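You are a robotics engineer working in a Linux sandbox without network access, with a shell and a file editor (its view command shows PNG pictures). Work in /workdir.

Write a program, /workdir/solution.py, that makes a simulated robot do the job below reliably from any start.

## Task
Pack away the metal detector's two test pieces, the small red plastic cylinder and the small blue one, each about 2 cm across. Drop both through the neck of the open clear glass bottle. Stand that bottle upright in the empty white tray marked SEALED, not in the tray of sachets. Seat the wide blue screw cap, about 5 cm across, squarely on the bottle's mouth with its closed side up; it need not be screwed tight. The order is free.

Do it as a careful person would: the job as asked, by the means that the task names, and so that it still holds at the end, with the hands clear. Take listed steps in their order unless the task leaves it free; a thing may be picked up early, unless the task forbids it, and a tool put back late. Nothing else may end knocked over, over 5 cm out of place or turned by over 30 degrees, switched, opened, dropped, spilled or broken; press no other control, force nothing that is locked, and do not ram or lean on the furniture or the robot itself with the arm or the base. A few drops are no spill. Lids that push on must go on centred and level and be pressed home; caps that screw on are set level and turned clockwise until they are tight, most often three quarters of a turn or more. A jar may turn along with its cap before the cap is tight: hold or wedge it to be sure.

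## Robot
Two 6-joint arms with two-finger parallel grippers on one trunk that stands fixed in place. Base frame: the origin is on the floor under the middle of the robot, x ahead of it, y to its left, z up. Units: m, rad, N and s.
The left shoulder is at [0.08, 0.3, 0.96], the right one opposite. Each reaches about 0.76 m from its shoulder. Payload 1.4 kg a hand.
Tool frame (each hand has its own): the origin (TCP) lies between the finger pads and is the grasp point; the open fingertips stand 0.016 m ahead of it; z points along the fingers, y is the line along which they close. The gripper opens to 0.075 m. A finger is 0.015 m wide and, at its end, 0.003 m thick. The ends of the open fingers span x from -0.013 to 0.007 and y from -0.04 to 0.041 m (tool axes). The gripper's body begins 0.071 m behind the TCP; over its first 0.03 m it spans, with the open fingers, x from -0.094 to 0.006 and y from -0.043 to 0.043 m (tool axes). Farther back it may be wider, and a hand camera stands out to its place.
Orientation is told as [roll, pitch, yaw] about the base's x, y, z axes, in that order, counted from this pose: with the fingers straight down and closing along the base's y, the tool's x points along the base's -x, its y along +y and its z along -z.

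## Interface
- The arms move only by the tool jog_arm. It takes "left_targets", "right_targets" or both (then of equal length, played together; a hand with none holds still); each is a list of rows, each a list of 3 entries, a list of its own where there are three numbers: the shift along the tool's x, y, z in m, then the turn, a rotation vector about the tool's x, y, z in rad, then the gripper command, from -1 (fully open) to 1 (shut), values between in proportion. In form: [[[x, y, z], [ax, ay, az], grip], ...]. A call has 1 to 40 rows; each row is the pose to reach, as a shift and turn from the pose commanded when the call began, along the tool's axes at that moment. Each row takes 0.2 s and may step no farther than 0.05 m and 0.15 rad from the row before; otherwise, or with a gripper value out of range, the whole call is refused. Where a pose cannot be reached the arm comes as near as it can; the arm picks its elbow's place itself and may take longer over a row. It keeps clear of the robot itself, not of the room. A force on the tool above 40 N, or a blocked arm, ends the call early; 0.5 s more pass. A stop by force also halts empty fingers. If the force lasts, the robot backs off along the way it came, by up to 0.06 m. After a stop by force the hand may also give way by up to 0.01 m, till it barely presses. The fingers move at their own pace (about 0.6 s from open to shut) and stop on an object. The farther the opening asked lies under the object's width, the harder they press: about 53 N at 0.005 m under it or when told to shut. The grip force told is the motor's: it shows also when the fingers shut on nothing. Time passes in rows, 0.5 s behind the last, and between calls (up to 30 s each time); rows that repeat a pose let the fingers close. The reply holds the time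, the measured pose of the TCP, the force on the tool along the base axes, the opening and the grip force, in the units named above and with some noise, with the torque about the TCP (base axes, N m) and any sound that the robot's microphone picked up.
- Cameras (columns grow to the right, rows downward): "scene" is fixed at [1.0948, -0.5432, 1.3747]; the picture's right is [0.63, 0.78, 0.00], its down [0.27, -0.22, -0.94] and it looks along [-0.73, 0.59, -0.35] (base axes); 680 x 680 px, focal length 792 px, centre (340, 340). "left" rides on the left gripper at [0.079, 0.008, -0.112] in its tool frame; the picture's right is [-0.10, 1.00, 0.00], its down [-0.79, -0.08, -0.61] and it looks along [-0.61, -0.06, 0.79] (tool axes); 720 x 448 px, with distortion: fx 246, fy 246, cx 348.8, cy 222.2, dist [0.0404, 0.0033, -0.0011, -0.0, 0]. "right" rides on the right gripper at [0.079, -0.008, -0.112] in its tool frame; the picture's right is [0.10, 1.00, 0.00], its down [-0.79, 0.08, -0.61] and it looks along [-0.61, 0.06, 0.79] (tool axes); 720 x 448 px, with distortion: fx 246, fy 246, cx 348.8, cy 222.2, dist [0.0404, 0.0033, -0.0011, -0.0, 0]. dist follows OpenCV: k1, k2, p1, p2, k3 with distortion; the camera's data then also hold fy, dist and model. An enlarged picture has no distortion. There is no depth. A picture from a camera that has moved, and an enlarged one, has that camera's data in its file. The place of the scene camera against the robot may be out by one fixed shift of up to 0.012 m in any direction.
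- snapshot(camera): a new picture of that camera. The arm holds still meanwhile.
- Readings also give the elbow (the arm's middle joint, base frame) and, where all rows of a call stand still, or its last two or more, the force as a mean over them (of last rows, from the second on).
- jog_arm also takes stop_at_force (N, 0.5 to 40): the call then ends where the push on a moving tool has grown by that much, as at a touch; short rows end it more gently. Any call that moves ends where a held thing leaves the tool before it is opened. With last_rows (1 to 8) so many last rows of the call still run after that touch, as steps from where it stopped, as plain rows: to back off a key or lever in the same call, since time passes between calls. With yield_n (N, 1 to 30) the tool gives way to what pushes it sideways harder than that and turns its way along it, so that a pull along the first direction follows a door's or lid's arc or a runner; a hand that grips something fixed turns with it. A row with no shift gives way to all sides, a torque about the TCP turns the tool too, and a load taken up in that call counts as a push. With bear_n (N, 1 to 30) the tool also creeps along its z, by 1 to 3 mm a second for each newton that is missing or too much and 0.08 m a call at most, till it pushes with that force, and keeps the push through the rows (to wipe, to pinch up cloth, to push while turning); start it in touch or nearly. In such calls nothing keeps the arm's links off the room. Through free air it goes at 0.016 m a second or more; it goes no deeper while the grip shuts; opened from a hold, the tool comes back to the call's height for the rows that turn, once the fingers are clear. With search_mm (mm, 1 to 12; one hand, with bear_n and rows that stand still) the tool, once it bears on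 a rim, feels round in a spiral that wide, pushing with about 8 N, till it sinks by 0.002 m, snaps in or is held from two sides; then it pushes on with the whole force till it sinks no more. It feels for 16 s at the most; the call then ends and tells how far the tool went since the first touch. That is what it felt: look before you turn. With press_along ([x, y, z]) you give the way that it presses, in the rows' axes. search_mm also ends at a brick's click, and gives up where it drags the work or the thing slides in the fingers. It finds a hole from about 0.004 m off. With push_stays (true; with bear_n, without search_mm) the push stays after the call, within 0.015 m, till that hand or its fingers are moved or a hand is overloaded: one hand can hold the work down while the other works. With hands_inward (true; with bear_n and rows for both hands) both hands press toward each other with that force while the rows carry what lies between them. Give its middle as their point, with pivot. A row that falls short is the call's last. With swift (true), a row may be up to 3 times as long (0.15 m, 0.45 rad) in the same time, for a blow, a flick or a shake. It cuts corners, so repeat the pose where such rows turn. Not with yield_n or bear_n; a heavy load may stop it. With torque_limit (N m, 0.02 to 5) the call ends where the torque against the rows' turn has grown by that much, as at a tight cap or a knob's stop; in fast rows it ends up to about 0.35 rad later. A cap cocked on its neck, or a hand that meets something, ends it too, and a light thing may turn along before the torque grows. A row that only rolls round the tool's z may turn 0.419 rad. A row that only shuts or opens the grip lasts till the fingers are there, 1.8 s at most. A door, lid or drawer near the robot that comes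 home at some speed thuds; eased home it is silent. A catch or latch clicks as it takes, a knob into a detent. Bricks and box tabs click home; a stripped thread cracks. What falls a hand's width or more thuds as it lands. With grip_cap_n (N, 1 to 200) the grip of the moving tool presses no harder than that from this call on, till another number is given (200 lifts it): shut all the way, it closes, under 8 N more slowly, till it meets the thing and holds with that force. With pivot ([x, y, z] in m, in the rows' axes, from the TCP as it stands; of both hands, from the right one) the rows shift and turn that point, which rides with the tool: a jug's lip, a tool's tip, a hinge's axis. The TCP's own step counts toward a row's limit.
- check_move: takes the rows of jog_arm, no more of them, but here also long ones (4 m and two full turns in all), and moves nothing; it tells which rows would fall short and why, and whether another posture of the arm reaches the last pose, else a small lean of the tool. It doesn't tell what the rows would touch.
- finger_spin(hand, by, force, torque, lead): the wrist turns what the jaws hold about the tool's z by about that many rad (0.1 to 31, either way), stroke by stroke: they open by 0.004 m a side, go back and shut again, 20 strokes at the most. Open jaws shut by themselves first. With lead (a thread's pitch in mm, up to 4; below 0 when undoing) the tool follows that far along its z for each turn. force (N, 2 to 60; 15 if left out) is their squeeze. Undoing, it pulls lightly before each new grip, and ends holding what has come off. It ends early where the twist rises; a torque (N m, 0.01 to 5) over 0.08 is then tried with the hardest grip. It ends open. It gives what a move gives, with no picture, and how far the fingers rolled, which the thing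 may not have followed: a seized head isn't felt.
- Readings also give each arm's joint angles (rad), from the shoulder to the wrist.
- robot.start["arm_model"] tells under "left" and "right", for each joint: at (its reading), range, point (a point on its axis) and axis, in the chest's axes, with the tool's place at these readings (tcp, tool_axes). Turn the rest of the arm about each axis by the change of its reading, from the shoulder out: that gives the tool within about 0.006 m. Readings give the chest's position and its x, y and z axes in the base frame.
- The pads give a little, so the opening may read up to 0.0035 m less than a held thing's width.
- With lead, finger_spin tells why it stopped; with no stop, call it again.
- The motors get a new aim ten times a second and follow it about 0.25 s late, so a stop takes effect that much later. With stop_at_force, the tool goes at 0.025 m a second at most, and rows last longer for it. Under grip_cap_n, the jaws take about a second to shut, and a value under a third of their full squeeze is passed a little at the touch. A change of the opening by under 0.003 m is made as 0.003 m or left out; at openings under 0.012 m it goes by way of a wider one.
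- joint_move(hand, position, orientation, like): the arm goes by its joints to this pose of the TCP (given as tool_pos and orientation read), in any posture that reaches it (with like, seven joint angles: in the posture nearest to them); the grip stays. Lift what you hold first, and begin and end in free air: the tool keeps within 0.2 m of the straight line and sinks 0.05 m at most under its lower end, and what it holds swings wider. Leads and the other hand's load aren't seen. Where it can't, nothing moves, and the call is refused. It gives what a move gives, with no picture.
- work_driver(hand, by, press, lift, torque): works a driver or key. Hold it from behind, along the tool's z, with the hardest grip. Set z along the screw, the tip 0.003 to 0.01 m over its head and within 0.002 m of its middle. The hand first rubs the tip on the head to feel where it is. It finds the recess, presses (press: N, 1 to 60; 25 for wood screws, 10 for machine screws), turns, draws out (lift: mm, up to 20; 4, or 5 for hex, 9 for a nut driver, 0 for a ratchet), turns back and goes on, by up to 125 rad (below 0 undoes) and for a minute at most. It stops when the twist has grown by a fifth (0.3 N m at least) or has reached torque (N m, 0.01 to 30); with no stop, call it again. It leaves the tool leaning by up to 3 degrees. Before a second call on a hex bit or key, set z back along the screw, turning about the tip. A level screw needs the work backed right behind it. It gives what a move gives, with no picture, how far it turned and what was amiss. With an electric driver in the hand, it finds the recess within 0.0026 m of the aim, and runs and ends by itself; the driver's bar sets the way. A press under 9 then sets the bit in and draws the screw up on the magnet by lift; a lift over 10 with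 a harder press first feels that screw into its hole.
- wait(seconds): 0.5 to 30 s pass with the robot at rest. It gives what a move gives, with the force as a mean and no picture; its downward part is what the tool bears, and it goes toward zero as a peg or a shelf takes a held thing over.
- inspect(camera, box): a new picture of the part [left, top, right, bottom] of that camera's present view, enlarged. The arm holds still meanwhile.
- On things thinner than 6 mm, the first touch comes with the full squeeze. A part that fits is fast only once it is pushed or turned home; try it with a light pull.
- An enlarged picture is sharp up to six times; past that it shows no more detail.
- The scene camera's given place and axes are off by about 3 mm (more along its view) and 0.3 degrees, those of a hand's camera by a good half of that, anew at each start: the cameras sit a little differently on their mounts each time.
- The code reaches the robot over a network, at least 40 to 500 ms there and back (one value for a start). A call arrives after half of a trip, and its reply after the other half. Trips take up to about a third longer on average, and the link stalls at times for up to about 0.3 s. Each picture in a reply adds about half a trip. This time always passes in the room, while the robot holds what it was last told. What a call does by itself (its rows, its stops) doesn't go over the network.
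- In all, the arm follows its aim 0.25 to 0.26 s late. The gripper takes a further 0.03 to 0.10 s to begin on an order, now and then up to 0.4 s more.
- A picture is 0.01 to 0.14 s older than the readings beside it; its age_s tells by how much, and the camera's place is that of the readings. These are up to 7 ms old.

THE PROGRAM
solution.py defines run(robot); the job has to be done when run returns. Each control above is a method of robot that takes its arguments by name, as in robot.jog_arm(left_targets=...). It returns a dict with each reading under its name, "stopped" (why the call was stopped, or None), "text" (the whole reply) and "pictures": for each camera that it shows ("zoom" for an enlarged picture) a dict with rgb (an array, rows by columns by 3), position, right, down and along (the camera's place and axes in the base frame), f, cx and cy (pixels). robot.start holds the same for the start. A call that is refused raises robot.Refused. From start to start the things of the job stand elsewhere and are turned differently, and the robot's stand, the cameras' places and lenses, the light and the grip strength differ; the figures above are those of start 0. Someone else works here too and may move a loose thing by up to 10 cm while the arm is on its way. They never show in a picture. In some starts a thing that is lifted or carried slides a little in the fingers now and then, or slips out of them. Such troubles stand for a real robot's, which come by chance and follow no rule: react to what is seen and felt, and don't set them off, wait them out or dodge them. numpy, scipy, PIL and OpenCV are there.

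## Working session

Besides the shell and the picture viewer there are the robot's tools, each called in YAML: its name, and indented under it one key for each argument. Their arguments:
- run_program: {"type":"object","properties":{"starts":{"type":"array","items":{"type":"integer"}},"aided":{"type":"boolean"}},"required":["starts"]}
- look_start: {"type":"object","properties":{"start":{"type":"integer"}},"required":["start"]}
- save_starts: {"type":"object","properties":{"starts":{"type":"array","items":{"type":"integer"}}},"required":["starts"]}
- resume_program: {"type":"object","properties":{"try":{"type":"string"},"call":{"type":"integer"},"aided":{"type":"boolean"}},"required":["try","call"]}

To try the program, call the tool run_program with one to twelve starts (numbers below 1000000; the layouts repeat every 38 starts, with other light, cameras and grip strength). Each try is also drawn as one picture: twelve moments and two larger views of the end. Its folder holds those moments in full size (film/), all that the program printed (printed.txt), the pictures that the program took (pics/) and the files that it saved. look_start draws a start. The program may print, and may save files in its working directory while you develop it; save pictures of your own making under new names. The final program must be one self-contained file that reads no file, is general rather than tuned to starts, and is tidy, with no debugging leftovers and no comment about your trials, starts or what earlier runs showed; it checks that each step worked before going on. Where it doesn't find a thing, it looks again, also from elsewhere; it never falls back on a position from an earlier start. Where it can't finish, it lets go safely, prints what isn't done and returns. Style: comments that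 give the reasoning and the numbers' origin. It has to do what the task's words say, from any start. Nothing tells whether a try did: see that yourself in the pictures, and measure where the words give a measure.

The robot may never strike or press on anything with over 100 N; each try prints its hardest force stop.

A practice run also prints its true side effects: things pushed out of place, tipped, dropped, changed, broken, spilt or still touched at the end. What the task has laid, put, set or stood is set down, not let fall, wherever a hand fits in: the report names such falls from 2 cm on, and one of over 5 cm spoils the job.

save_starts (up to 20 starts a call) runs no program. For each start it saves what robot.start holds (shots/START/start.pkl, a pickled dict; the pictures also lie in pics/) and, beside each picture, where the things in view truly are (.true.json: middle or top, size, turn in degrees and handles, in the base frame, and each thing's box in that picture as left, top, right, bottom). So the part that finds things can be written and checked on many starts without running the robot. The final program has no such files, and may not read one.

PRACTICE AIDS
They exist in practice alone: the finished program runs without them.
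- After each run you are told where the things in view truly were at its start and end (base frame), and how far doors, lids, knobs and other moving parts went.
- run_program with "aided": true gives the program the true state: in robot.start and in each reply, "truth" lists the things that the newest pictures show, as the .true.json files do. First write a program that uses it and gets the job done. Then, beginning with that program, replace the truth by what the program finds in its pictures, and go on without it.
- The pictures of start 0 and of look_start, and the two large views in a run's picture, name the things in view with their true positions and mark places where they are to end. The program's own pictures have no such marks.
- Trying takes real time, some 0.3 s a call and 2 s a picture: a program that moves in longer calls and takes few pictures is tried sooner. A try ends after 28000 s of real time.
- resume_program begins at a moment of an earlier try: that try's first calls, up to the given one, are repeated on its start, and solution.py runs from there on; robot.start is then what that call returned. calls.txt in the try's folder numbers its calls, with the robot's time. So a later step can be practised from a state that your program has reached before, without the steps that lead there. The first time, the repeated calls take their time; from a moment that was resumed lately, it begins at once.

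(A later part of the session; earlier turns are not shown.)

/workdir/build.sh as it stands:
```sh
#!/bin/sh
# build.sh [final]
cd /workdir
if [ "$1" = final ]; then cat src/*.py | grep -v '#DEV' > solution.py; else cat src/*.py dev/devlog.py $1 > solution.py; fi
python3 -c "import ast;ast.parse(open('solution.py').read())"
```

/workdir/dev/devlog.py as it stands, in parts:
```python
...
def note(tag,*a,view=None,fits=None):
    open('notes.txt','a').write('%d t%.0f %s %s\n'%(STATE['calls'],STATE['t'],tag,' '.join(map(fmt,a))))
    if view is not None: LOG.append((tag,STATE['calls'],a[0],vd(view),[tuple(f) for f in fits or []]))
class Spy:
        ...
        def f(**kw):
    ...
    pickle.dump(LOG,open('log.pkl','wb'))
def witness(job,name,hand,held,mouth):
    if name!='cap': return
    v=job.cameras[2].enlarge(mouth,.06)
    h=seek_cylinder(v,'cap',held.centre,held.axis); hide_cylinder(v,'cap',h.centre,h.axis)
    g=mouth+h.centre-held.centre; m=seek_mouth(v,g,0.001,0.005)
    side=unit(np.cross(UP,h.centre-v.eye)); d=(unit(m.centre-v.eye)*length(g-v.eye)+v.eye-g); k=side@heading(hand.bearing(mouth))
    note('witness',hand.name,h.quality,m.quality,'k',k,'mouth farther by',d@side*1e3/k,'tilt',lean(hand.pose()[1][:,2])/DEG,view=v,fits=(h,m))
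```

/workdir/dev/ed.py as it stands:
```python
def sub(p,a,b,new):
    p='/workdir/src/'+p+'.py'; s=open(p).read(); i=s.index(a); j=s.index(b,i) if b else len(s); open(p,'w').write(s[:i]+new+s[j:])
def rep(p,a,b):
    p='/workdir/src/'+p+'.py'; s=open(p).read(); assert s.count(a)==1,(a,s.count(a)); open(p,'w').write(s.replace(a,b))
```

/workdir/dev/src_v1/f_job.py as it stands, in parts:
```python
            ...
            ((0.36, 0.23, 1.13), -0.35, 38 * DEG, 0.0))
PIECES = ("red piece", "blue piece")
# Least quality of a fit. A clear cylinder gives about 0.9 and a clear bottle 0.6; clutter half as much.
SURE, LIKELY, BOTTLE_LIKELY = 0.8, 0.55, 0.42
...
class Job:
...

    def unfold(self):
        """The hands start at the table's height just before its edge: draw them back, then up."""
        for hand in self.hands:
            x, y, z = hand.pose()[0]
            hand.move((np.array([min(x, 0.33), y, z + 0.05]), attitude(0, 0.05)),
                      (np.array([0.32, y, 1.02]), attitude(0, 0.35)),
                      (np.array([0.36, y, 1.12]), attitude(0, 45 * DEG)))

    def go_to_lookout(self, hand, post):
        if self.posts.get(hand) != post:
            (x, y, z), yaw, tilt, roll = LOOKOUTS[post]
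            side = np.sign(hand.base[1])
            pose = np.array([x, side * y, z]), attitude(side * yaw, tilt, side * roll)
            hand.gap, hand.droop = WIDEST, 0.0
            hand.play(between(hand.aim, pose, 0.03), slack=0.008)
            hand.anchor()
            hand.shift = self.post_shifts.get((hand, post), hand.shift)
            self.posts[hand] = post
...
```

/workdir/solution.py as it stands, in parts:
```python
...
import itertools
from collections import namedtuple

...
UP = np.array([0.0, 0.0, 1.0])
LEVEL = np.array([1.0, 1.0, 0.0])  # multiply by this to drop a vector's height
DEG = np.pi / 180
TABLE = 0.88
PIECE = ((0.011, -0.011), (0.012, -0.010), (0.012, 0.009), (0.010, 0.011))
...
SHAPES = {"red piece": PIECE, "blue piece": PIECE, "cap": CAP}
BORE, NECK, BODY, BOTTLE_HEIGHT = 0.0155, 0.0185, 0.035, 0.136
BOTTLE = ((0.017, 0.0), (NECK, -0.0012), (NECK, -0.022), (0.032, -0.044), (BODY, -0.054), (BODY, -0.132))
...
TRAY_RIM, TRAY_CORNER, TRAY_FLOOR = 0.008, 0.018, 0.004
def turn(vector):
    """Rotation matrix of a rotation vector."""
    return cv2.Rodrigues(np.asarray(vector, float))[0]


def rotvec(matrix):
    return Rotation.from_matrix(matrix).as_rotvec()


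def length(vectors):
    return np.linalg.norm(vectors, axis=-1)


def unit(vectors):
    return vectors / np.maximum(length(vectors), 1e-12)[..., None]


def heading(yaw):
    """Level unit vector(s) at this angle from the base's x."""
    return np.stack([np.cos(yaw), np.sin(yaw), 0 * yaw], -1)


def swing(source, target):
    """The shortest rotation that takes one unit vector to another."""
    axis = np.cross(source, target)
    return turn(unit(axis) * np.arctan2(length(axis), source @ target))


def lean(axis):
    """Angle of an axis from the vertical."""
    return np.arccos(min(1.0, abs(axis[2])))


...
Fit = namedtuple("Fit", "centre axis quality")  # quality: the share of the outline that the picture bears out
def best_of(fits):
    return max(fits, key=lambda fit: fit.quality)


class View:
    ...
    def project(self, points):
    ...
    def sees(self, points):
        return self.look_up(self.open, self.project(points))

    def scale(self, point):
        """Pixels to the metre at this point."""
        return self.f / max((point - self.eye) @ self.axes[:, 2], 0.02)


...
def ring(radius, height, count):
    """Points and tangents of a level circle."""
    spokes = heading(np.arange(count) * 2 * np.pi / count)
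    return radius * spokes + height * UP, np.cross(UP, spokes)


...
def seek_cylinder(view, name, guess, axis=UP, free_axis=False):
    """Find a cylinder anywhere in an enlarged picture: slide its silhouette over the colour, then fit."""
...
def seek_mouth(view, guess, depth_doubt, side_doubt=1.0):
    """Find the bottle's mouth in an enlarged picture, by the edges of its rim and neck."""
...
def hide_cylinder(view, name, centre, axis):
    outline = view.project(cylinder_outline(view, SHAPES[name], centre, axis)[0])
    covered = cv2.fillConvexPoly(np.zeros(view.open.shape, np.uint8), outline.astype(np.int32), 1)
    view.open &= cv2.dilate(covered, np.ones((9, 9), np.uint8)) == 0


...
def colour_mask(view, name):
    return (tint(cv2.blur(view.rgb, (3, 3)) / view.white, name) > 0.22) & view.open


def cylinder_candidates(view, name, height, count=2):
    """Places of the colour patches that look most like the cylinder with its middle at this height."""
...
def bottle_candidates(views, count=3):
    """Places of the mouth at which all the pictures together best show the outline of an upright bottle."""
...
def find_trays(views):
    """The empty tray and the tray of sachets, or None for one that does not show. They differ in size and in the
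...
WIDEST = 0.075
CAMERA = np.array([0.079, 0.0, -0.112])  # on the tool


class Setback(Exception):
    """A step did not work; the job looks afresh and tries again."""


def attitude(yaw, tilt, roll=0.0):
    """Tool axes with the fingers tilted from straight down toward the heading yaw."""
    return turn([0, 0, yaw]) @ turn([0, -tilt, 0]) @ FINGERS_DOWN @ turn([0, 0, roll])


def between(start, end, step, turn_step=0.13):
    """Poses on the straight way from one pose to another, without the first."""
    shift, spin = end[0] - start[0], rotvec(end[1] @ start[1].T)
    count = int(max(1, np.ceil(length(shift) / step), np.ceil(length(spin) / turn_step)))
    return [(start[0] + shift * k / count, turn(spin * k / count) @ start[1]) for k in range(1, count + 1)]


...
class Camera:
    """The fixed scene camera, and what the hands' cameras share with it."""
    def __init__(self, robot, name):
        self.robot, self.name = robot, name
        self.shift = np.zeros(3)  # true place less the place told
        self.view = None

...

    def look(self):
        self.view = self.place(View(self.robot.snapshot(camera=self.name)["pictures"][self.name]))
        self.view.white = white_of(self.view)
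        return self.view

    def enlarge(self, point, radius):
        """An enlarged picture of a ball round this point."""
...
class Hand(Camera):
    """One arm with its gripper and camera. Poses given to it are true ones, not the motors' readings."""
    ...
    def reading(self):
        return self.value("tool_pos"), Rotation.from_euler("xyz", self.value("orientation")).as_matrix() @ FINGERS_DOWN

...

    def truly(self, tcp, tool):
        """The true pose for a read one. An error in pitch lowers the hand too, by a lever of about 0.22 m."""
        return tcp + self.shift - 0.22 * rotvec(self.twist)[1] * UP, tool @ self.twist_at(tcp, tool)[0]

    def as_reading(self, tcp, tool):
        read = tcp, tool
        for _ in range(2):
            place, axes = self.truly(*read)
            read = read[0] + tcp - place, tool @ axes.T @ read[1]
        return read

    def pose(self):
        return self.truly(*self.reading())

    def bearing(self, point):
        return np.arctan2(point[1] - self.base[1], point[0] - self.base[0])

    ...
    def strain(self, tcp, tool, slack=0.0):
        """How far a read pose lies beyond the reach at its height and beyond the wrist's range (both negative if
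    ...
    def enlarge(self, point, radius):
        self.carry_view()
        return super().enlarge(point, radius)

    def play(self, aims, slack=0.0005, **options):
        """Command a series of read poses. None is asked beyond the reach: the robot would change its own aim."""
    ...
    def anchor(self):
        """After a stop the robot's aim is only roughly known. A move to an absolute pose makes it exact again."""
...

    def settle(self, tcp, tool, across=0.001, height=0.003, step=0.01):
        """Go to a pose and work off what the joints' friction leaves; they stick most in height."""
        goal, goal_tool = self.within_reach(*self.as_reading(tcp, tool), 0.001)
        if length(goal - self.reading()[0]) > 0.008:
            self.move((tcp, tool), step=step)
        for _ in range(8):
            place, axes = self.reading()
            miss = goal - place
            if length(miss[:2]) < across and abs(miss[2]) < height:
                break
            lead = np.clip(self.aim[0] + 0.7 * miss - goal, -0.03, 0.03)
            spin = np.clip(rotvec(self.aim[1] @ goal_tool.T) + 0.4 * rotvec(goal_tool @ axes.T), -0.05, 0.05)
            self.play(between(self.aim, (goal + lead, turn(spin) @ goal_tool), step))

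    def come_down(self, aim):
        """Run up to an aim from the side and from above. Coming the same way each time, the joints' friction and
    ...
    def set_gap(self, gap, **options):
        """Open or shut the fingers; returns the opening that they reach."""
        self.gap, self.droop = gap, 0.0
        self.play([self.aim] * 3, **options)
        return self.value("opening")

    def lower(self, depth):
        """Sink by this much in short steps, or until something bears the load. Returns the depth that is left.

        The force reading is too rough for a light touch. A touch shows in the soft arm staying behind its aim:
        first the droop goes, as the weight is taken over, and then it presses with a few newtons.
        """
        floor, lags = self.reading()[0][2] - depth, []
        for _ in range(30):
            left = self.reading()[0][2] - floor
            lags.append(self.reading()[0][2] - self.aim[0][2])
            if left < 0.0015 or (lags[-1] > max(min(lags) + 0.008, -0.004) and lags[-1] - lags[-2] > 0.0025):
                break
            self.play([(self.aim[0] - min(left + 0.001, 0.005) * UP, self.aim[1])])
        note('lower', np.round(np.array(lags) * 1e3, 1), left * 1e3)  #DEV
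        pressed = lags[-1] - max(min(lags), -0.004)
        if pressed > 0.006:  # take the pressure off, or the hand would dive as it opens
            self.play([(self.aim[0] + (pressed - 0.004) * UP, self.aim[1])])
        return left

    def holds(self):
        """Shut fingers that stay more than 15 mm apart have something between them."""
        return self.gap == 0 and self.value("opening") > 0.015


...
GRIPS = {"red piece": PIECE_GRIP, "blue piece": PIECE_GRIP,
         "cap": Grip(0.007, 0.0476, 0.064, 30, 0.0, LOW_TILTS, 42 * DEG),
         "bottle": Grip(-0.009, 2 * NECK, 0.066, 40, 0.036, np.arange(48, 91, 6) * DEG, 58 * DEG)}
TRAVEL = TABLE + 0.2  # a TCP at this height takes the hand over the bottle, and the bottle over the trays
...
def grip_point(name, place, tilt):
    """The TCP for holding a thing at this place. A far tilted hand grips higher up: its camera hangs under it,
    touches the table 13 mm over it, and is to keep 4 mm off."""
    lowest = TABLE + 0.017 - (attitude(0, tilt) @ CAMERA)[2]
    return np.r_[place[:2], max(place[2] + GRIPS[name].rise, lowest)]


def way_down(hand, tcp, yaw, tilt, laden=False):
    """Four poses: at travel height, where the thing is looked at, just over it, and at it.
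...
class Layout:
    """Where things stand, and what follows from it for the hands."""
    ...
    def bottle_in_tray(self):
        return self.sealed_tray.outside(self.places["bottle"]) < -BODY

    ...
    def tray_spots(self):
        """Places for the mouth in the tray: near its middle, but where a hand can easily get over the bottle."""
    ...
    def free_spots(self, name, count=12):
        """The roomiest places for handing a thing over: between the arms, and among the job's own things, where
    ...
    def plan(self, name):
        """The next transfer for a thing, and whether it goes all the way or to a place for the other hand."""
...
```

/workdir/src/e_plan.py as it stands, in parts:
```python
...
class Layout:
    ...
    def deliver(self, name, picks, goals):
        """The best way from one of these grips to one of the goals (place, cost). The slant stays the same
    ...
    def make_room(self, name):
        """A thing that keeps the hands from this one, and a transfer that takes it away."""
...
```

```bash
cd /workdir && python3 - <<'EOF'
exec(open('dev/ed.py').read())
rep('a_head','from collections import namedtuple','from collections import defaultdict, namedtuple')
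sub('d_arm','        self.shift = np.zeros(3)  # true place less','    def look(self):','''        self.post = None  # the lookout at which it stands, if any
        # The true place less the place told. It depends on the arm's posture, so each lookout has its own.
        self.shifts = defaultdict(lambda: np.zeros(3))
        self.view = None

    def place(self, view):
        view.eye = view.eye + self.shifts[self.post]
        return view

    def correct(self, shift):
        self.shifts[self.post] += shift
        self.view.eye = self.view.eye + shift

''')
rep('d_arm','''    def truly(self, tcp, tool):
        """The true pose for a read one. An error in pitch lowers the hand too, by a lever of about 0.22 m."""
        return tcp + self.shift - ''','''    def truly(self, tcp, tool, post=None):
        """The true pose for a read one. An error in pitch lowers the hand too, by a lever of about 0.22 m."""
        return tcp + self.shifts[post] - ''')
rep('d_arm','return self.truly(*self.reading())','return self.truly(*self.reading(), self.post)')
rep('d_arm','''CAMERA = np.array([0.079, 0.0, -0.112])  # on the tool
''','''CAMERA = np.array([0.079, 0.0, -0.112])  # on the tool
# Poses from which the left hand overlooks the table (TCP, yaw, tilt, roll); the right one's mirror them. Rolled
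# on its side, a hand looks steeply down, so that the glass stands out against the bare table.
LOOKOUTS = (((0.32, 0.25, 1.32), -0.17, 62 * DEG, 2.15), ((0.44, 0.17, 1.26), 0.0, 52 * DEG, 1.8),
            ((0.36, 0.23, 1.13), -0.35, 38 * DEG, 0.0))
''')
rep('d_arm','''    def settle(self, tcp''','''    def unfold(self):
        """The hand starts at the table's height just before its edge: draw it back, then up."""
        x, y, z = self.pose()[0]
        self.move((np.array([min(x, 0.33), y, z + 0.05]), attitude(0, 0.05)),
                  (np.array([0.32, y, 1.02]), attitude(0, 0.35)), (np.array([0.36, y, 1.12]), attitude(0, 45 * DEG)))

    def go_to_lookout(self, post):
        if self.post != post:
            (x, y, z), yaw, tilt, roll = LOOKOUTS[post]
            side = np.sign(self.base[1])
            pose = np.array([x, side * y, z]), attitude(side * yaw, tilt, side * roll)
            self.post, self.gap, self.droop = None, WIDEST, 0.0
            self.play(between(self.aim, pose, 0.03), slack=0.008)
            self.anchor()
            self.post = post

    def settle(self, tcp''')
EOF
cat > src/f_survey.py <<'EOF'


# ---------------------------------------------------------------- surveying

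# Least quality of a fit. A clear cylinder gives about 0.9 and a clear bottle 0.6; clutter half as much.
SURE, LIKELY, BOTTLE_LIKELY = 0.8, 0.55, 0.42
NOT_SEEN = Fit(None, None, 0.0)
ANY_WAY = (UP, *heading(np.arange(0, 180, 15) * DEG))  # the axis of a piece that may have toppled


def standing_height(name):
    return TABLE + SHAPES[name][-1][1]


def sight(cameras, name, height, axes=(UP,), free_axis=False, bottom=None):
    """A cylinder at about this height: the fits, by camera, of the place and axis that most speaks for.
    What shows in line with the bottle's bottom is left out: through the glass its distance is unsure."""
    found = []
    for camera in cameras:
        for guess in cylinder_candidates(camera.view, name, height):
            if bottom is not None and length(np.cross(unit(guess - camera.view.eye), bottom - guess)) < BODY:
                continue
            view = camera.enlarge(guess, 0.04)
            fits = [seek_cylinder(view, name, guess, axis, free_axis) for axis in axes]
            note('.sight', name, camera.name, best_of(fits), np.array([f.quality for f in fits]))  #DEV
            fits = [fit for fit in fits if fit.quality > LIKELY and abs(fit.centre[2] - height) < 0.03]
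            found += [(camera, fit) for fit in fits]
            if fits and best_of(fits).quality > SURE:
                break
    # Each camera may be out by some 20 mm before it is registered.
    groups = [{camera: fit for camera, fit in found
               if length(fit.centre - lead.centre) < 0.04 and fit.axis @ lead.axis > np.cos(12 * DEG)}
              for _, lead in found]
    return max(groups, key=lambda seen: merge(seen).quality, default={})


def merge(seen):
    """One fit out of several cameras': the median of the good ones, with the sum of all their qualities."""
    if not seen:
        return NOT_SEEN
    good = [fit for fit in seen.values() if fit.quality > best_of(seen.values()).quality - 0.15]
    centre, axis, _ = (np.median(values, 0) for values in zip(*good))
    return Fit(centre, unit(axis), sum(fit.quality for fit in seen.values()))


def register(cameras, names):
    """Find these things standing on the table, and shift the cameras so that they agree on them.

    A thing's size gives its distance, and so the camera's true height; level, the cameras meet at their mean.
    """
    sightings = {name: sight(cameras, name, standing_height(name)) for name in names}
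    moves = {}
    for _ in range(5):
        misses = defaultdict(list)
        for name, seen in sightings.items():
            centres = {camera: fit.centre for camera, fit in seen.items() if fit.quality > SURE}
            for camera, centre in centres.items():
                place = np.mean([centres[other] + moves.get(other, 0) for other in centres], 0)
                misses[camera].append(place * LEVEL + standing_height(name) * UP - centre)
        moves = {camera: np.median(miss, 0) for camera, miss in misses.items()}
        common = sum((camera.shifts[camera.post] + move) * LEVEL / len(moves) for camera, move in moves.items())
        moves = {camera: move - common for camera, move in moves.items()}
    for camera, move in moves.items():
        camera.correct(move)
    return {name: merge({camera: fit._replace(centre=fit.centre + moves.get(camera, 0)) for camera, fit in seen.items()})
            for name, seen in sightings.items()}


def find_bottle(cameras):
    """The mouth of the upright bottle, confirmed in an enlarged picture; or None."""
    for guess in bottle_candidates([camera.view for camera in cameras]):
        for camera in sorted(cameras, key=lambda camera: unit(guess - camera.view.eye)[2]):  # steepest view first
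            if camera.view.sees(guess):
                fit = seek_mouth(camera.enlarge(guess - 0.015 * UP, 0.05), guess, 0.015, 0.015)
                note('bottle', camera.name, guess, fit)  #DEV
                if fit.quality > BOTTLE_LIKELY and abs(fit.centre[2] - guess[2]) < 0.015:
                    return (fit.centre + guess) / 2
    return None


def shows_inside(camera, name, bottom):
    """Whether a piece's colour shows through the glass, in the space that two pieces fill over the bottom."""
    if not camera.view.sees(bottom):
        return False
    view = camera.enlarge(bottom, 0.06)
    space = view.project(bottom + np.vstack([ring(BODY, height, 24)[0] for height in (-0.02, 0.027)]))
    inside = cv2.fillConvexPoly(np.zeros(view.open.shape, np.uint8), cv2.convexHull(space.astype(np.int32)), 1)
    radius, half = np.max(PIECE, 0)
    share = (colour_mask(view, name) & (inside > 0)).sum() / view.scale(bottom) ** 2 / (4 * radius * half)
    note('inside', name, camera.name, share, view=view)  #DEV
    return share > 0.2  # of its side view: the label or the other piece may hide most of it


class Survey:
    """What the cameras show, gathered over one or more pairs of lookouts.

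    astray: the things that were taken up and not set down again, and so may be anywhere.
    packed: the things known to be in or on the bottle; those newly seen there are added.
    """

    def __init__(self, cameras, astray, packed):
        self.cameras, self.astray, self.packed = cameras, astray, packed
        self.fits = {name: NOT_SEEN for name in SHAPES if name not in packed}
        self.trays, self.mouth = [None, None], None

    def look(self):
        views = [camera.look() for camera in self.cameras]
        fits = register(self.cameras, [name for name in self.fits if name not in self.astray])
        self.trays = [old or new for old, new in zip(self.trays, find_trays(views))]
        if "cap" in self.astray - self.packed:
            fits["cap"] = self.trace_cap()
        if self.mouth is None:
            self.set_mouth(find_bottle(self.cameras))
        for name in PIECES:
            if name in self.astray - self.packed and self.mouth is not None:
                fits[name] = self.trace_piece(name)
        self.fits = {name: best_of([fit, fits.get(name, fit)]) for name, fit in self.fits.items()
                     if name not in self.packed}

    def floor(self, place):
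        return TABLE + TRAY_FLOOR * any(tray.outside(place) < 0 for tray in self.trays if tray)

    def set_mouth(self, place):
        if place is not None:
            self.mouth = place * LEVEL + (self.floor(place) + BOTTLE_HEIGHT) * UP

    def trace_cap(self):
        cap = merge(sight(self.cameras, "cap", TABLE + BOTTLE_HEIGHT, free_axis=True))
        note('cap', cap)  #DEV
        if cap.quality < SURE:
            return merge(sight(self.cameras, "cap", standing_height("cap")))
        self.set_mouth(cap.centre)  # nothing else could hold it up there, and it hides the rim
        # Seated, the cap's middle is 3 mm under the rim. Caught on the rim, it is 13 mm over it, or leans.
        if cap.centre[2] < self.mouth[2] + 0.003 and lean(cap.axis) < 6 * DEG:
            self.packed.add("cap")
        return cap

    def trace_piece(self, name):
        """Each camera that shows the piece's colour in the bottle counts as much as a sure fit elsewhere."""
        bottom = self.mouth + (0.023 - BOTTLE_HEIGHT) * UP
        outside = merge(sight(self.cameras, name, standing_height(name), ANY_WAY, bottom=bottom))
        if SURE * sum(shows_inside(camera, name, bottom) for camera in self.cameras) > outside.quality:
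            self.packed.add(name)
        return outside

    def missing(self, least):
        names = ["empty tray"] * (self.trays[0] is None) + ["bottle"] * (self.mouth is None)
        return names + [name for name, fit in self.fits.items() if fit.quality < least]

    def layout(self, hands):
        places = {"bottle": self.mouth}
        for name, (centre, _, _) in self.fits.items():
            resting = self.floor(centre) + SHAPES[name][-1][1]
            places[name] = np.r_[centre[:2], resting] if centre[2] < resting + 0.012 else centre
        lying = {name: fit.axis for name, fit in self.fits.items() if lean(fit.axis) > 60 * DEG}
        return Layout(hands, places, lying, *self.trays)
EOF
git mv -k src/f_job.py src/g_job.py 2>/dev/null || mv src/f_job.py src/g_job.py
cat > src/g_job.py <<'EOF'


# ---------------------------------------------------------------- the job

class Impasse(Exception):
    """Trying again would not help."""


class Job:
    def __init__(self, robot):
        self.hands = [Hand(robot, side) for side in ("left", "right")]
        self.scene = Camera(robot, "scene")
        self.astray, self.packed = set(), set()  # as in Survey
        self.layout = None
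        self.errand = None  # the name and transfer of the thing last reached for

    def survey(self):
        """Find everything; what one pair of lookouts does not show for sure is sought from the next, and what
        is still missing then gets a second round."""
        survey = Survey([*self.hands, self.scene], self.astray, self.packed)
        for least, post in itertools.product((SURE, LIKELY), range(len(LOOKOUTS))):
            if survey.missing(least):
                for hand in self.hands:
                    hand.go_to_lookout(post)
                survey.look()
                note('survey', post, survey.missing(least), survey.mouth, survey.fits, [c.shifts[c.post] for c in survey.cameras])  #DEV
        if missing := survey.missing(LIKELY):
            raise Impasse("cannot find the " + " or the ".join(missing))
        self.layout = survey.layout(self.hands)

    def look_closely(self, name, hand):
        """Seen from close by, in nearly the posture of the grip, a thing shows the arm's error there, and whether
        someone has moved it."""
        place = self.layout.places[name]
        hand.look()
        if name == "bottle":
            fit = seek_mouth(hand.enlarge(place - 0.012 * UP, 0.05), place, 0.018, 0.02)
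        else:
            axis = self.layout.lying.get(name, UP)
            fit = seek_cylinder(hand.enlarge(place, 0.045), name, place, axis, free_axis=name in self.astray)
        note('close', name, hand.name, (fit.centre - place) * 1e3, fit.axis, fit.quality, 'twist', rotvec(hand.twist) / DEG)  #DEV
        # The arm is out by up to 12 mm, and the survey by about as much at worst.
        if fit.quality < (BOTTLE_LIKELY if name == "bottle" else LIKELY) or length(fit.centre - place) > 0.025:
            hand.correct(-hand.shifts[None])
            raise Setback(f"the {name} is not where it was")
        hand.correct(place - fit.centre)

    def pick(self, name, transfer):
        hand, grip, place = transfer.hand, GRIPS[name], self.layout.places[name]
        for other in self.hands:
            if other is not hand:
                other.go_to_lookout(0)  # only this one leaves the whole table to the working arm
        self.errand, hand.post, hand.gap = (name, transfer), None, grip.gap
        at = grip_point(name, place, transfer.pick_tool), transfer.pick_tool
        over, look, _, _ = way_down(hand, *at)
        hand.move(over)
        hand.move(look, look, step=0.02)
        self.look_closely(name, hand)
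        note('excess', hand.strain(*hand.as_reading(*at))[0] * 1e3)  #DEV
        if hand.strain(*hand.as_reading(*at))[0] > TIP_REACH + 0.003:
            raise Setback(f"the {name} is too far off for this grip")
        hand.settle(*way_down(hand, *at)[2], across=0.002)
        hand.settle(*at, across=0.0015, height=0.002)
        self.astray.add(name)
        opening = hand.set_gap(0, grip_cap_n=grip.force)
        note('grip', name, opening, (hand.pose()[0] - at[0]) * 1e3, hand.shifts[None] * 1e3)  #DEV
        if not -0.006 < opening - grip.width < 0.003:  # the pads give by up to 3.5 mm
            hand.set_gap(grip.gap)
            raise Setback(f"the fingers did not close on the {name}")
        tcp, tool = hand.pose()
        hand.droop, hand.load = grip.droop, (place - tcp) @ tool * [1, 0, 1]  # the fingers centre it
        self.rise(hand)

    def rise(self, hand):
        """Up to travel height, by the way that leads down to where the hand is."""
        tcp, tool = hand.pose()
        if tcp[2] < TRAVEL - 0.01:
            over, look, near, _ = way_down(hand, tcp, tool, hand.holds())
            hand.move(near, step=0.01)
            hand.move(look, over, step=0.02)

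    def carry(self, name, transfer):
        """To travel height over the goal. Returns the way down from there."""
        hand, tool = transfer.hand, transfer.goal_tool
        way = way_down(hand, transfer.goal - tool @ hand.load, tool, laden=True)
        if hand.holds():
            hand.move(way[0], step=0.02)
        if not hand.holds():
            raise Setback(f"the {name} slipped out of the fingers")
        return way

    def set_down(self, name, transfer):
        hand = transfer.hand
        _, look, near, (tcp, tool) = self.carry(name, transfer)
        hand.move(look, near, (tcp + 0.022 * UP, tool), step=0.01)
        # The arm's height is known to about 5 mm; the thing touches down on the way to 8 mm under its place.
        if hand.lower(hand.pose()[0][2] - tcp[2] + 0.008) > 0.028:
            raise Setback(f"the {name} came down on something")
        hand.set_gap(GRIPS[name].gap)
        if name not in self.layout.lying and not transfer.slant[1]:  # let go askew, it may fall either way
            self.astray.discard(name)

    def stand_in_tray(self, transfer):
        """Before the bottle goes down, the other cameras make sure that the tray is still under it."""
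        self.carry("bottle", transfer)
        tray, _ = find_trays([camera.look() for camera in (*self.hands, self.scene) if camera is not transfer.hand])
        note('tray', tray and (tray.centre, self.layout.trays[0].centre))  #DEV
        if tray and tray.outside(transfer.goal) > -TRAY_RIM - BODY - 0.008:
            self.layout.trays[0] = tray
            transfer = self.layout.deliver("bottle", [transfer], self.layout.tray_spots())
            if transfer is NO_WAY:
                raise Setback("the tray has been moved out of this hand's reach")
        self.set_down("bottle", transfer)

    def sight_together(self, name, hand, mouth, doubt):
        """The held thing and the mouth in one picture of the hand's camera. Between the two, neither the arm's
        errors nor a slide in the fingers matter."""
        tcp, tool = hand.pose()
        if not hand.holds():
            raise Setback(f"the {name} slipped out of the fingers")
        view = hand.enlarge((tcp + mouth) / 2 - 0.005 * UP, 0.04 + doubt)
        view.open[:] = True  # the thing hangs out of the fingers toward the camera
        held = seek_cylinder(view, name, tcp + tool @ hand.load, free_axis=True)
        hide_cylinder(view, name, held.centre, held.axis)
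        rim = seek_mouth(view, mouth, 0.8 * doubt, doubt)
        note('both', name, (held.centre - SHAPES[name][-1][1] * held.axis - rim.centre) @ turn([0, 0, hand.bearing(tcp)]) * 1e3, held.axis[:2], held.quality, rim.quality, (rim.centre - mouth) * 1e3, (held.centre - tcp) @ tool * 1e3, view=view, fits=(held, rim))  #DEV
        if held.quality < LIKELY or length(held.centre - tcp) > 0.03:
            raise Setback(f"cannot make out the {name} in the fingers")
        if rim.quality < BOTTLE_LIKELY - 0.07:  # part of the rim is hidden
            raise Setback("the bottle is not where it was")
        hand.load = (held.centre - tcp) @ tool
        return held, rim.centre

    def cross_check(self, cap, mouth, away):
        """How much farther away the mouth is than the hand's camera makes it, as the scene camera sees cap and mouth
        from the side; or None if it has no clear view. By their sizes alone, distances are only good to 1 mm."""
        if not self.scene.view.sees(mouth):
            return None
        view = self.scene.enlarge(mouth, 0.06)
        seen = seek_cylinder(view, "cap", cap.centre, cap.axis)
        hide_cylinder(view, "cap", seen.centre, seen.axis)
        expected = mouth + seen.centre - cap.centre
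        rim = seek_mouth(view, expected, 0.001, 0.005)
        across = unit(np.cross(UP, rim.centre - view.eye))
        miss, share = (rim.centre - expected) @ across, away @ across
        note('witness', seen.quality, rim.quality, 'k', share, 'farther', miss / share * 1e3, view=view, fits=(seen, rim))  #DEV
        if seen.quality < LIKELY or rim.quality < BOTTLE_LIKELY or abs(miss) > 0.003:
            return None
        return miss * share / (share ** 2 + 0.3 ** 2)  # least squares: across its view it is good to 0.3 mm

    def line_up(self, name, transfer, tolerance):
        """Bring the held thing level and just over the mouth, and yield its foot's height over the rim.

        Asked again, it lifts the thing and lines it up anew, a little farther or nearer: the distance along the
        line of sight is what a picture tells least well.
        """
        hand, mouth = transfer.hand, self.layout.places["bottle"]
        tcp, tool = self.carry(name, transfer)[-1]
        aim, axes = hand.as_reading(tcp + 0.022 * UP, tool)
        hand.come_down((aim, axes))
        hand.look()
        away, nudges, checks = unit(tool[:, 2] * LEVEL), [0, 0, 0.001, -0.001, 0.002, -0.002], []
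        radius, half = np.max(SHAPES[name], 0)
        for attempt in range(20):
            held, mouth = self.sight_together(name, hand, mouth, 0.008 if attempt else 0.02)
            if name == "cap" and (check := self.cross_check(held, mouth, away)) is not None:
                checks = checks[-2:] + [check]
            foot, sight_line = held.centre - half * held.axis, hand.view.eye - held.centre
            # So high that the camera sees the rim's whole width under the thing's near edge.
            hover = 0.005 + radius * max(sight_line[2] + half, 0) / length(sight_line[:2])
            goal = mouth + hover * UP + np.median(checks or [0]) * away
            miss = foot - goal - nudges[0] * away
            if length(miss[:2]) < tolerance and -0.003 < miss[2] < 0.005 and lean(held.axis) < 4 * DEG:
                note('peck', name, miss @ turn([0, 0, hand.bearing(tcp)]) * 1e3, np.array(checks or [0]) * 1e3, nudges[0] * 1e3)  #DEV
                yield (foot - mouth)[2]
                nudges.pop(0)
                if not nudges:
                    raise Setback(f"the {name} catches on the rim")
                miss = foot - goal - nudges[0] * away
            if lean(held.axis) > 1.5 * DEG:
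                righting, lever = swing(held.axis, UP), foot - hand.pose()[0]
                aim, axes = aim + lever - righting @ lever, righting @ axes
            # Of a miss under 1.5 mm, about half is the arm's scatter, which is not to be chased.
            aim = aim - miss + np.clip(miss / 2, -0.00075, 0.00075) * (length(miss) < 0.004)
            hand.come_down((aim, axes))
        raise Setback(f"cannot line the {name} up with the mouth")

    def drop_in(self, name, transfer):
        """A piece has 3.5 mm of play in the neck. It is let go with its foot at the rim: the fingers don't fit in."""
        hand = transfer.hand
        hand.lower(next(self.line_up(name, transfer, 0.0012)))
        hand.set_gap(GRIPS[name].width + 0.01)

    def seat_cap(self, transfer):
        """The cap has 1.5 mm of play on the neck, and is home with its foot 16 mm under the rim. If it stops more
        than half of that short, it is lifted off again."""
        hand = transfer.hand
        for height in self.line_up("cap", transfer, 0.0008):
            if hand.lower(height + 0.016) < 0.008:
                break
        hand.set_gap(GRIPS["cap"].gap)

    def get_clear(self):
        """Take the working hand up and away. What it still holds after a setback is first stood on a free part of
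        the table, or else where it came from."""
        if self.errand:
            name, transfer = self.errand
            hand = transfer.hand
            if hand.holds():
                self.rise(hand)
                back = self.layout.deliver(name, [transfer], self.layout.free_spots(name))
                if back is NO_WAY or np.array_equal(back.goal, transfer.goal):
                    back = transfer._replace(goal=self.layout.places[name], goal_tool=transfer.pick_tool)
                self.errand = name, back
                self.set_down(name, back)
            if hand.gap == 0:
                hand.set_gap(GRIPS[name].gap)
            self.rise(hand)
            self.errand = None

    def next_errand(self):
        """The next thing to move, its transfer, and whether that takes it all the way.

        The bottle goes first: it can only be held by its neck, which the cap covers, and once in the tray it
        stands where a hand can get over it.
        """
        pieces = [name for name in PIECES if name not in self.packed]
        names = (pieces or ["cap"]) if self.layout.bottle_in_tray() else ["bottle"]
        name, transfer, final = min(((name, *self.layout.plan(name)) for name in names), key=lambda plan: plan[1].cost)
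        if transfer is not NO_WAY:
            return name, transfer, final
        for name in names:
            other, transfer = self.layout.make_room(name)
            if transfer is not NO_WAY:
                return other, transfer, False
        raise Impasse(f"neither hand can get at the {names[0]} and take it to its place")

    def work(self):
        """Survey, move one thing, and survey again: each survey is also the check of the step before."""
        for hand in self.hands:
            hand.unfold()
        for _ in range(18):  # four things, each perhaps handed over, as many tries again, and the last check
            try:
                self.get_clear()
                self.survey()
                if "cap" in self.packed:
                    return
                name, transfer, final = self.next_errand()
                note('plan', name, final, transfer.hand.name, transfer.slant, transfer.cost, transfer.goal)  #DEV
                self.pick(name, transfer)
                if not final:
                    self.set_down(name, transfer)
                elif name == "bottle":
                    self.stand_in_tray(transfer)
                elif name == "cap":
                    self.seat_cap(transfer)
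                else:
                    self.drop_in(name, transfer)
            except Setback as setback:
                print(f"Trying again: {setback}.")
                note('setback', str(setback))  #DEV
        raise Impasse("too many setbacks")

    def let_go(self):
        """Leave the hands empty and clear. A thing that finds no place is lowered where it is, till it is borne."""
        with contextlib.suppress(Setback):
            self.get_clear()
        for hand in self.hands:
            with contextlib.suppress(Setback):
                if hand.holds():
                    hand.lower(hand.pose()[0][2] - TABLE)
            with contextlib.suppress(Setback):
                hand.set_gap(WIDEST)
                self.rise(hand)

    def undone(self):
        steps = [f"the {name} is not in the bottle" for name in PIECES if name not in self.packed]
        if not (self.layout and self.layout.bottle_in_tray()):
            steps.append("the bottle is not in the SEALED tray")
        return steps + ["the cap is not seated"] * ("cap" not in self.packed)


def run(robot):
    job = Job(robot)
    try:
        job.work()
    except (Impasse, Setback, robot.Refused) as trouble:
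        print(f"Giving up: {trouble}.")
        job.let_go()
    print("Not done: " + "; ".join(job.undone()) + "." if job.undone() else "Done.")
EOF
python3 - <<'EOF'
exec(open('/workdir/dev/ed.py').read())
rep('a_head','BORE, NECK','PIECES = ("red piece", "blue piece")\nBORE, NECK')
rep('d_arm','''        for _ in range(30):
            left''','''        for _ in range(60):
            left''')
s=open('/workdir/dev/devlog.py').read(); open('/workdir/dev/devlog.py','w').write(s[:s.index('def witness')])
EOF
./build.sh && python3 dev/plantest.py | head -3; python3 -m pyflakes solution.py 2>&1 | head
```

```text
0 bot l t60 c0.0 | blu r t47 c0.1 | red r t47 c0.5 | cap r t51 c0.4 0.8s
1 bot l t66 c0.0 | red r t47 c0.1 | blu r t42 c0.2 | cap l t54 c0.7 0.6s
2 bot l t60 c0.0 | blu r t47 c0.1 | red r t47 c0.1 | cap r t47 c0.0 0.5s
python3.13: No module named pyflakes
```

run_program:
  starts: [18,57,40,12]
  aided: true

```text
start 18: the program ran to its end; ended at 238 s after 196 calls; force stops 0; side effects: none; picture: runs/025_start18/film.png
truly, at the start (base frame, m): test piece middle [0.498, -0.153, 0.891], turned 62.0 degrees; lab bottle middle [0.646, 0.005, 0.948], turned -113.0 degrees; test piece middle [0.522, -0.07, 0.891], turned -2.0 degrees; tray middle [0.56, -0.305, 0.9], turned 90.0 degrees; cap middle [0.53, 0.025, 0.893], turned 90.0 degrees; powder sachet middle [0.529, 0.296, 0.888], turned 89.0 degrees; powder sachet middle [0.527, 0.367, 0.888], turned 88.0 degrees; powder sachet middle [0.527, 0.367, 0.896], turned 87.0 degrees; powder sachet middle [0.527, 0.434, 0.896], turned 90.0 degrees; tray middle [0.57, 0.4, 0.895], turned -90.0 degrees; powder sachet middle [0.614, 0.296, 0.888], turned 92.0 degrees; powder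 sachet middle [0.614, 0.296, 0.896], turned 92.0 degrees; powder sachet middle [0.615, 0.365, 0.896], turned 90.0 degrees; powder sachet middle [0.526, 0.503, 0.888], turned 91.0 degrees; powder sachet middle [0.614, 0.434, 0.888], turned 89.0 degrees; powder sachet middle [0.614, 0.434, 0.896], turned 89.0 degrees
truly, at the end (base frame, m): lab bottle middle [0.559, -0.303, 0.952], turned -142.0 degrees; tray middle [0.56, -0.305, 0.9], turned 90.0 degrees; cap middle [0.559, -0.303, 1.017], turned 55.0 degrees
truly, parts that move: metal detector reject flap turns from 0 (shut) to 50 (open) degrees: -0 at the start, -0 to -0 on the way, -0 at the end; metal detector main switch turns from 0 (shut) to 90 (open) degrees: 0 at the start, 0 to 0 on the way, 0 at the end; metal detector reset button slides from 0 (shut) to 3 (open) mm: -0 at the start, -0 to -0 on the way, -0 at the end
Done.

start 57: the program ran to its end; ended at 694 s after 546 calls; force stops 0; side effects: lab bottle/cap lies loose on lab bottle, it isn't pressed or screwed on; picture: runs/025_start57/film.png
truly, at the start (base frame, m): test piece middle [0.738, 0.077, 0.891], turned -84.0 degrees; lab bottle middle [0.749, 0.187, 0.948], turned 153.0 degrees; test piece middle [0.587, 0.214, 0.891], turned -48.0 degrees; tray middle [0.674, -0.087, 0.9], turned -114.0 degrees; cap middle [0.63, 0.267, 0.893], turned 90.0 degrees; powder sachet middle [0.629, 0.396, 0.888], turned 89.0 degrees; powder sachet middle [0.627, 0.467, 0.888], turned 88.0 degrees; powder sachet middle [0.627, 0.467, 0.896], turned 87.0 degrees; desiccant canister middle [0.678, -0.422, 0.894], turned -72.0 degrees; desiccant dish middle [0.7, -0.4, 0.891], turned 90.0 degrees; powder sachet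 middle [0.627, 0.534, 0.888], turned 93.0 degrees; powder sachet middle [0.627, 0.534, 0.896], turned 90.0 degrees; powder sachet middle [0.714, 0.396, 0.896], turned 92.0 degrees; tray middle [0.67, 0.5, 0.895], turned -90.0 degrees; desiccant canister middle [0.721, -0.421, 0.894], turned -154.0 degrees; powder sachet middle [0.715, 0.465, 0.888], turned 89.0 degrees
truly, at the end (base frame, m): test piece middle [0.726, 0.029, 0.891], turned -31.0 degrees; lab bottle middle [0.632, -0.108, 0.952], turned 127.0 degrees; tray middle [0.673, -0.087, 0.9], turned -114.0 degrees; cap middle [0.63, 0.267, 0.893], turned 90.0 degrees; status sign middle [0.85, -0.183, 0.917], turned 90.0 degrees; powder sachet middle [0.714, 0.396, 0.896], turned 92.0 degrees; powder sachet middle [0.629, 0.396, 0.888], turned 89.0 degrees; metal detector reject flap middle [1.087, 0.124, 1.069], turned to -0.0 degrees (shut 0.0, open 50.0); cup middle [1.082, 0.028, 0.918], turned -90.0 degrees
truly, parts that move: metal detector reject flap turns from 0 (shut) to 50 (open) degrees: -0 at the start, -0 to -0 on the way, -0 at the end; metal detector main switch turns from 0 (shut) to 90 (open) degrees: 0 at the start, 0 to 0 on the way, 0 at the end
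Trying again: the fingers did not close on the blue piece.
Trying again: the fingers did not close on the blue piece.
Trying again: the fingers did not close on the blue piece.
Trying again: the fingers did not close on the blue piece.
Trying again: the blue piece is not where it was.
Trying again: the blue piece is not where it was.
Trying again: the blue piece is not where it was.
Trying again: the blue piece is not where it was.
Trying again: the blue piece is not where it was.
Trying again: the blue piece is not where it was.
Trying again: the blue piece is not where it was.
Trying again: the blue piece is not where it was.
Trying again: the blue piece is not where it was.
Trying again: the blue piece is not where it was.
Trying again: the blue piece is not where it was.
Giving up: too many setbacks.
Not done: the blue piece is not in the bottle; the cap is not seated.

start 40: the program ran to its end; ended at 334 s after 213 calls; force stops 0; side effects: none; picture: runs/025_start40/film.png
truly, at the start (base frame, m): test piece middle [0.454, 0.016, 0.891], turned 94.0 degrees; lab bottle middle [0.635, 0.14, 0.948], turned 97.0 degrees; test piece middle [0.443, 0.11, 0.891], turned -45.0 degrees; tray middle [0.494, -0.157, 0.9], turned 2.0 degrees; cap middle [0.48, 0.169, 0.893], turned 90.0 degrees; powder sachet middle [0.479, 0.446, 0.888], turned 89.0 degrees; desiccant dish middle [0.55, -0.35, 0.891], turned 90.0 degrees; powder sachet middle [0.477, 0.517, 0.888], turned 88.0 degrees; powder sachet middle [0.477, 0.517, 0.896], turned 87.0 degrees; powder sachet middle [0.564, 0.446, 0.888], turned 92.0 degrees; powder sachet middle [0.564, 0.446, 0.896], turned 92.0 degrees; pill bottle middle [0.53, -0.53, 0.929], turned 46.0 degrees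; tray middle [0.52, 0.55, 0.895], turned -90.0 degrees; powder sachet middle [0.477, 0.584, 0.888], turned 93.0 degrees; powder sachet middle [0.477, 0.584, 0.896], turned 90.0 degrees; powder sachet middle [0.565, 0.515, 0.888], turned 89.0 degrees
truly, at the end (base frame, m): lab bottle middle [0.498, -0.144, 0.952], turned 67.0 degrees; tray middle [0.494, -0.157, 0.9], turned 2.0 degrees; cap middle [0.498, -0.144, 1.017], turned 61.0 degrees
truly, parts that move: metal detector reject flap turns from 0 (shut) to 50 (open) degrees: -0 at the start, -0 to -0 on the way, -0 at the end; metal detector main switch turns from 0 (shut) to 90 (open) degrees: 0 at the start, 0 to 0 on the way, 0 at the end; metal detector reset button slides from 0 (shut) to 3 (open) mm: -0 at the start, -0 to -0 on the way, -0 at the end
Done.

start 12: the program ran to its end; ended at 447 s after 283 calls; force stops 0; side effects: none; picture: runs/025_start12/film.png
truly, at the start (base frame, m): test piece middle [0.673, 0.036, 0.891], turned -19.0 degrees; lab bottle middle [0.711, 0.148, 0.948], turned 176.0 degrees; test piece middle [0.585, 0.057, 0.891], turned -145.0 degrees; tray middle [0.68, -0.177, 0.9], turned -122.0 degrees; cap middle [0.63, 0.132, 0.893], turned 90.0 degrees; powder sachet middle [0.629, 0.396, 0.888], turned 89.0 degrees; powder sachet middle [0.627, 0.467, 0.896], turned 87.0 degrees; powder sachet middle [0.627, 0.467, 0.888], turned 88.0 degrees; desiccant canister middle [0.679, -0.381, 0.894], turned 80.0 degrees; desiccant canister middle [0.678, -0.422, 0.894], turned -72.0 degrees; desiccant dish middle [0.7, -0.4, 0.891], turned 90.0 degrees; powder sachet middle [0.627, 0.534, 0.896], turned 90.0 degrees; powder sachet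 middle [0.627, 0.534, 0.888], turned 93.0 degrees; powder sachet middle [0.714, 0.396, 0.896], turned 92.0 degrees; desiccant canister middle [0.721, -0.381, 0.894], turned 66.0 degrees; tray middle [0.67, 0.5, 0.895], turned -90.0 degrees
truly, at the end (base frame, m): lab bottle middle [0.633, -0.202, 0.952], turned 141.0 degrees; tray middle [0.68, -0.177, 0.9], turned -122.0 degrees; cap middle [0.633, -0.202, 1.017], turned 60.0 degrees
truly, parts that move: metal detector reject flap turns from 0 (shut) to 50 (open) degrees: -0 at the start, -0 to -0 on the way, -0 at the end
Done.
```

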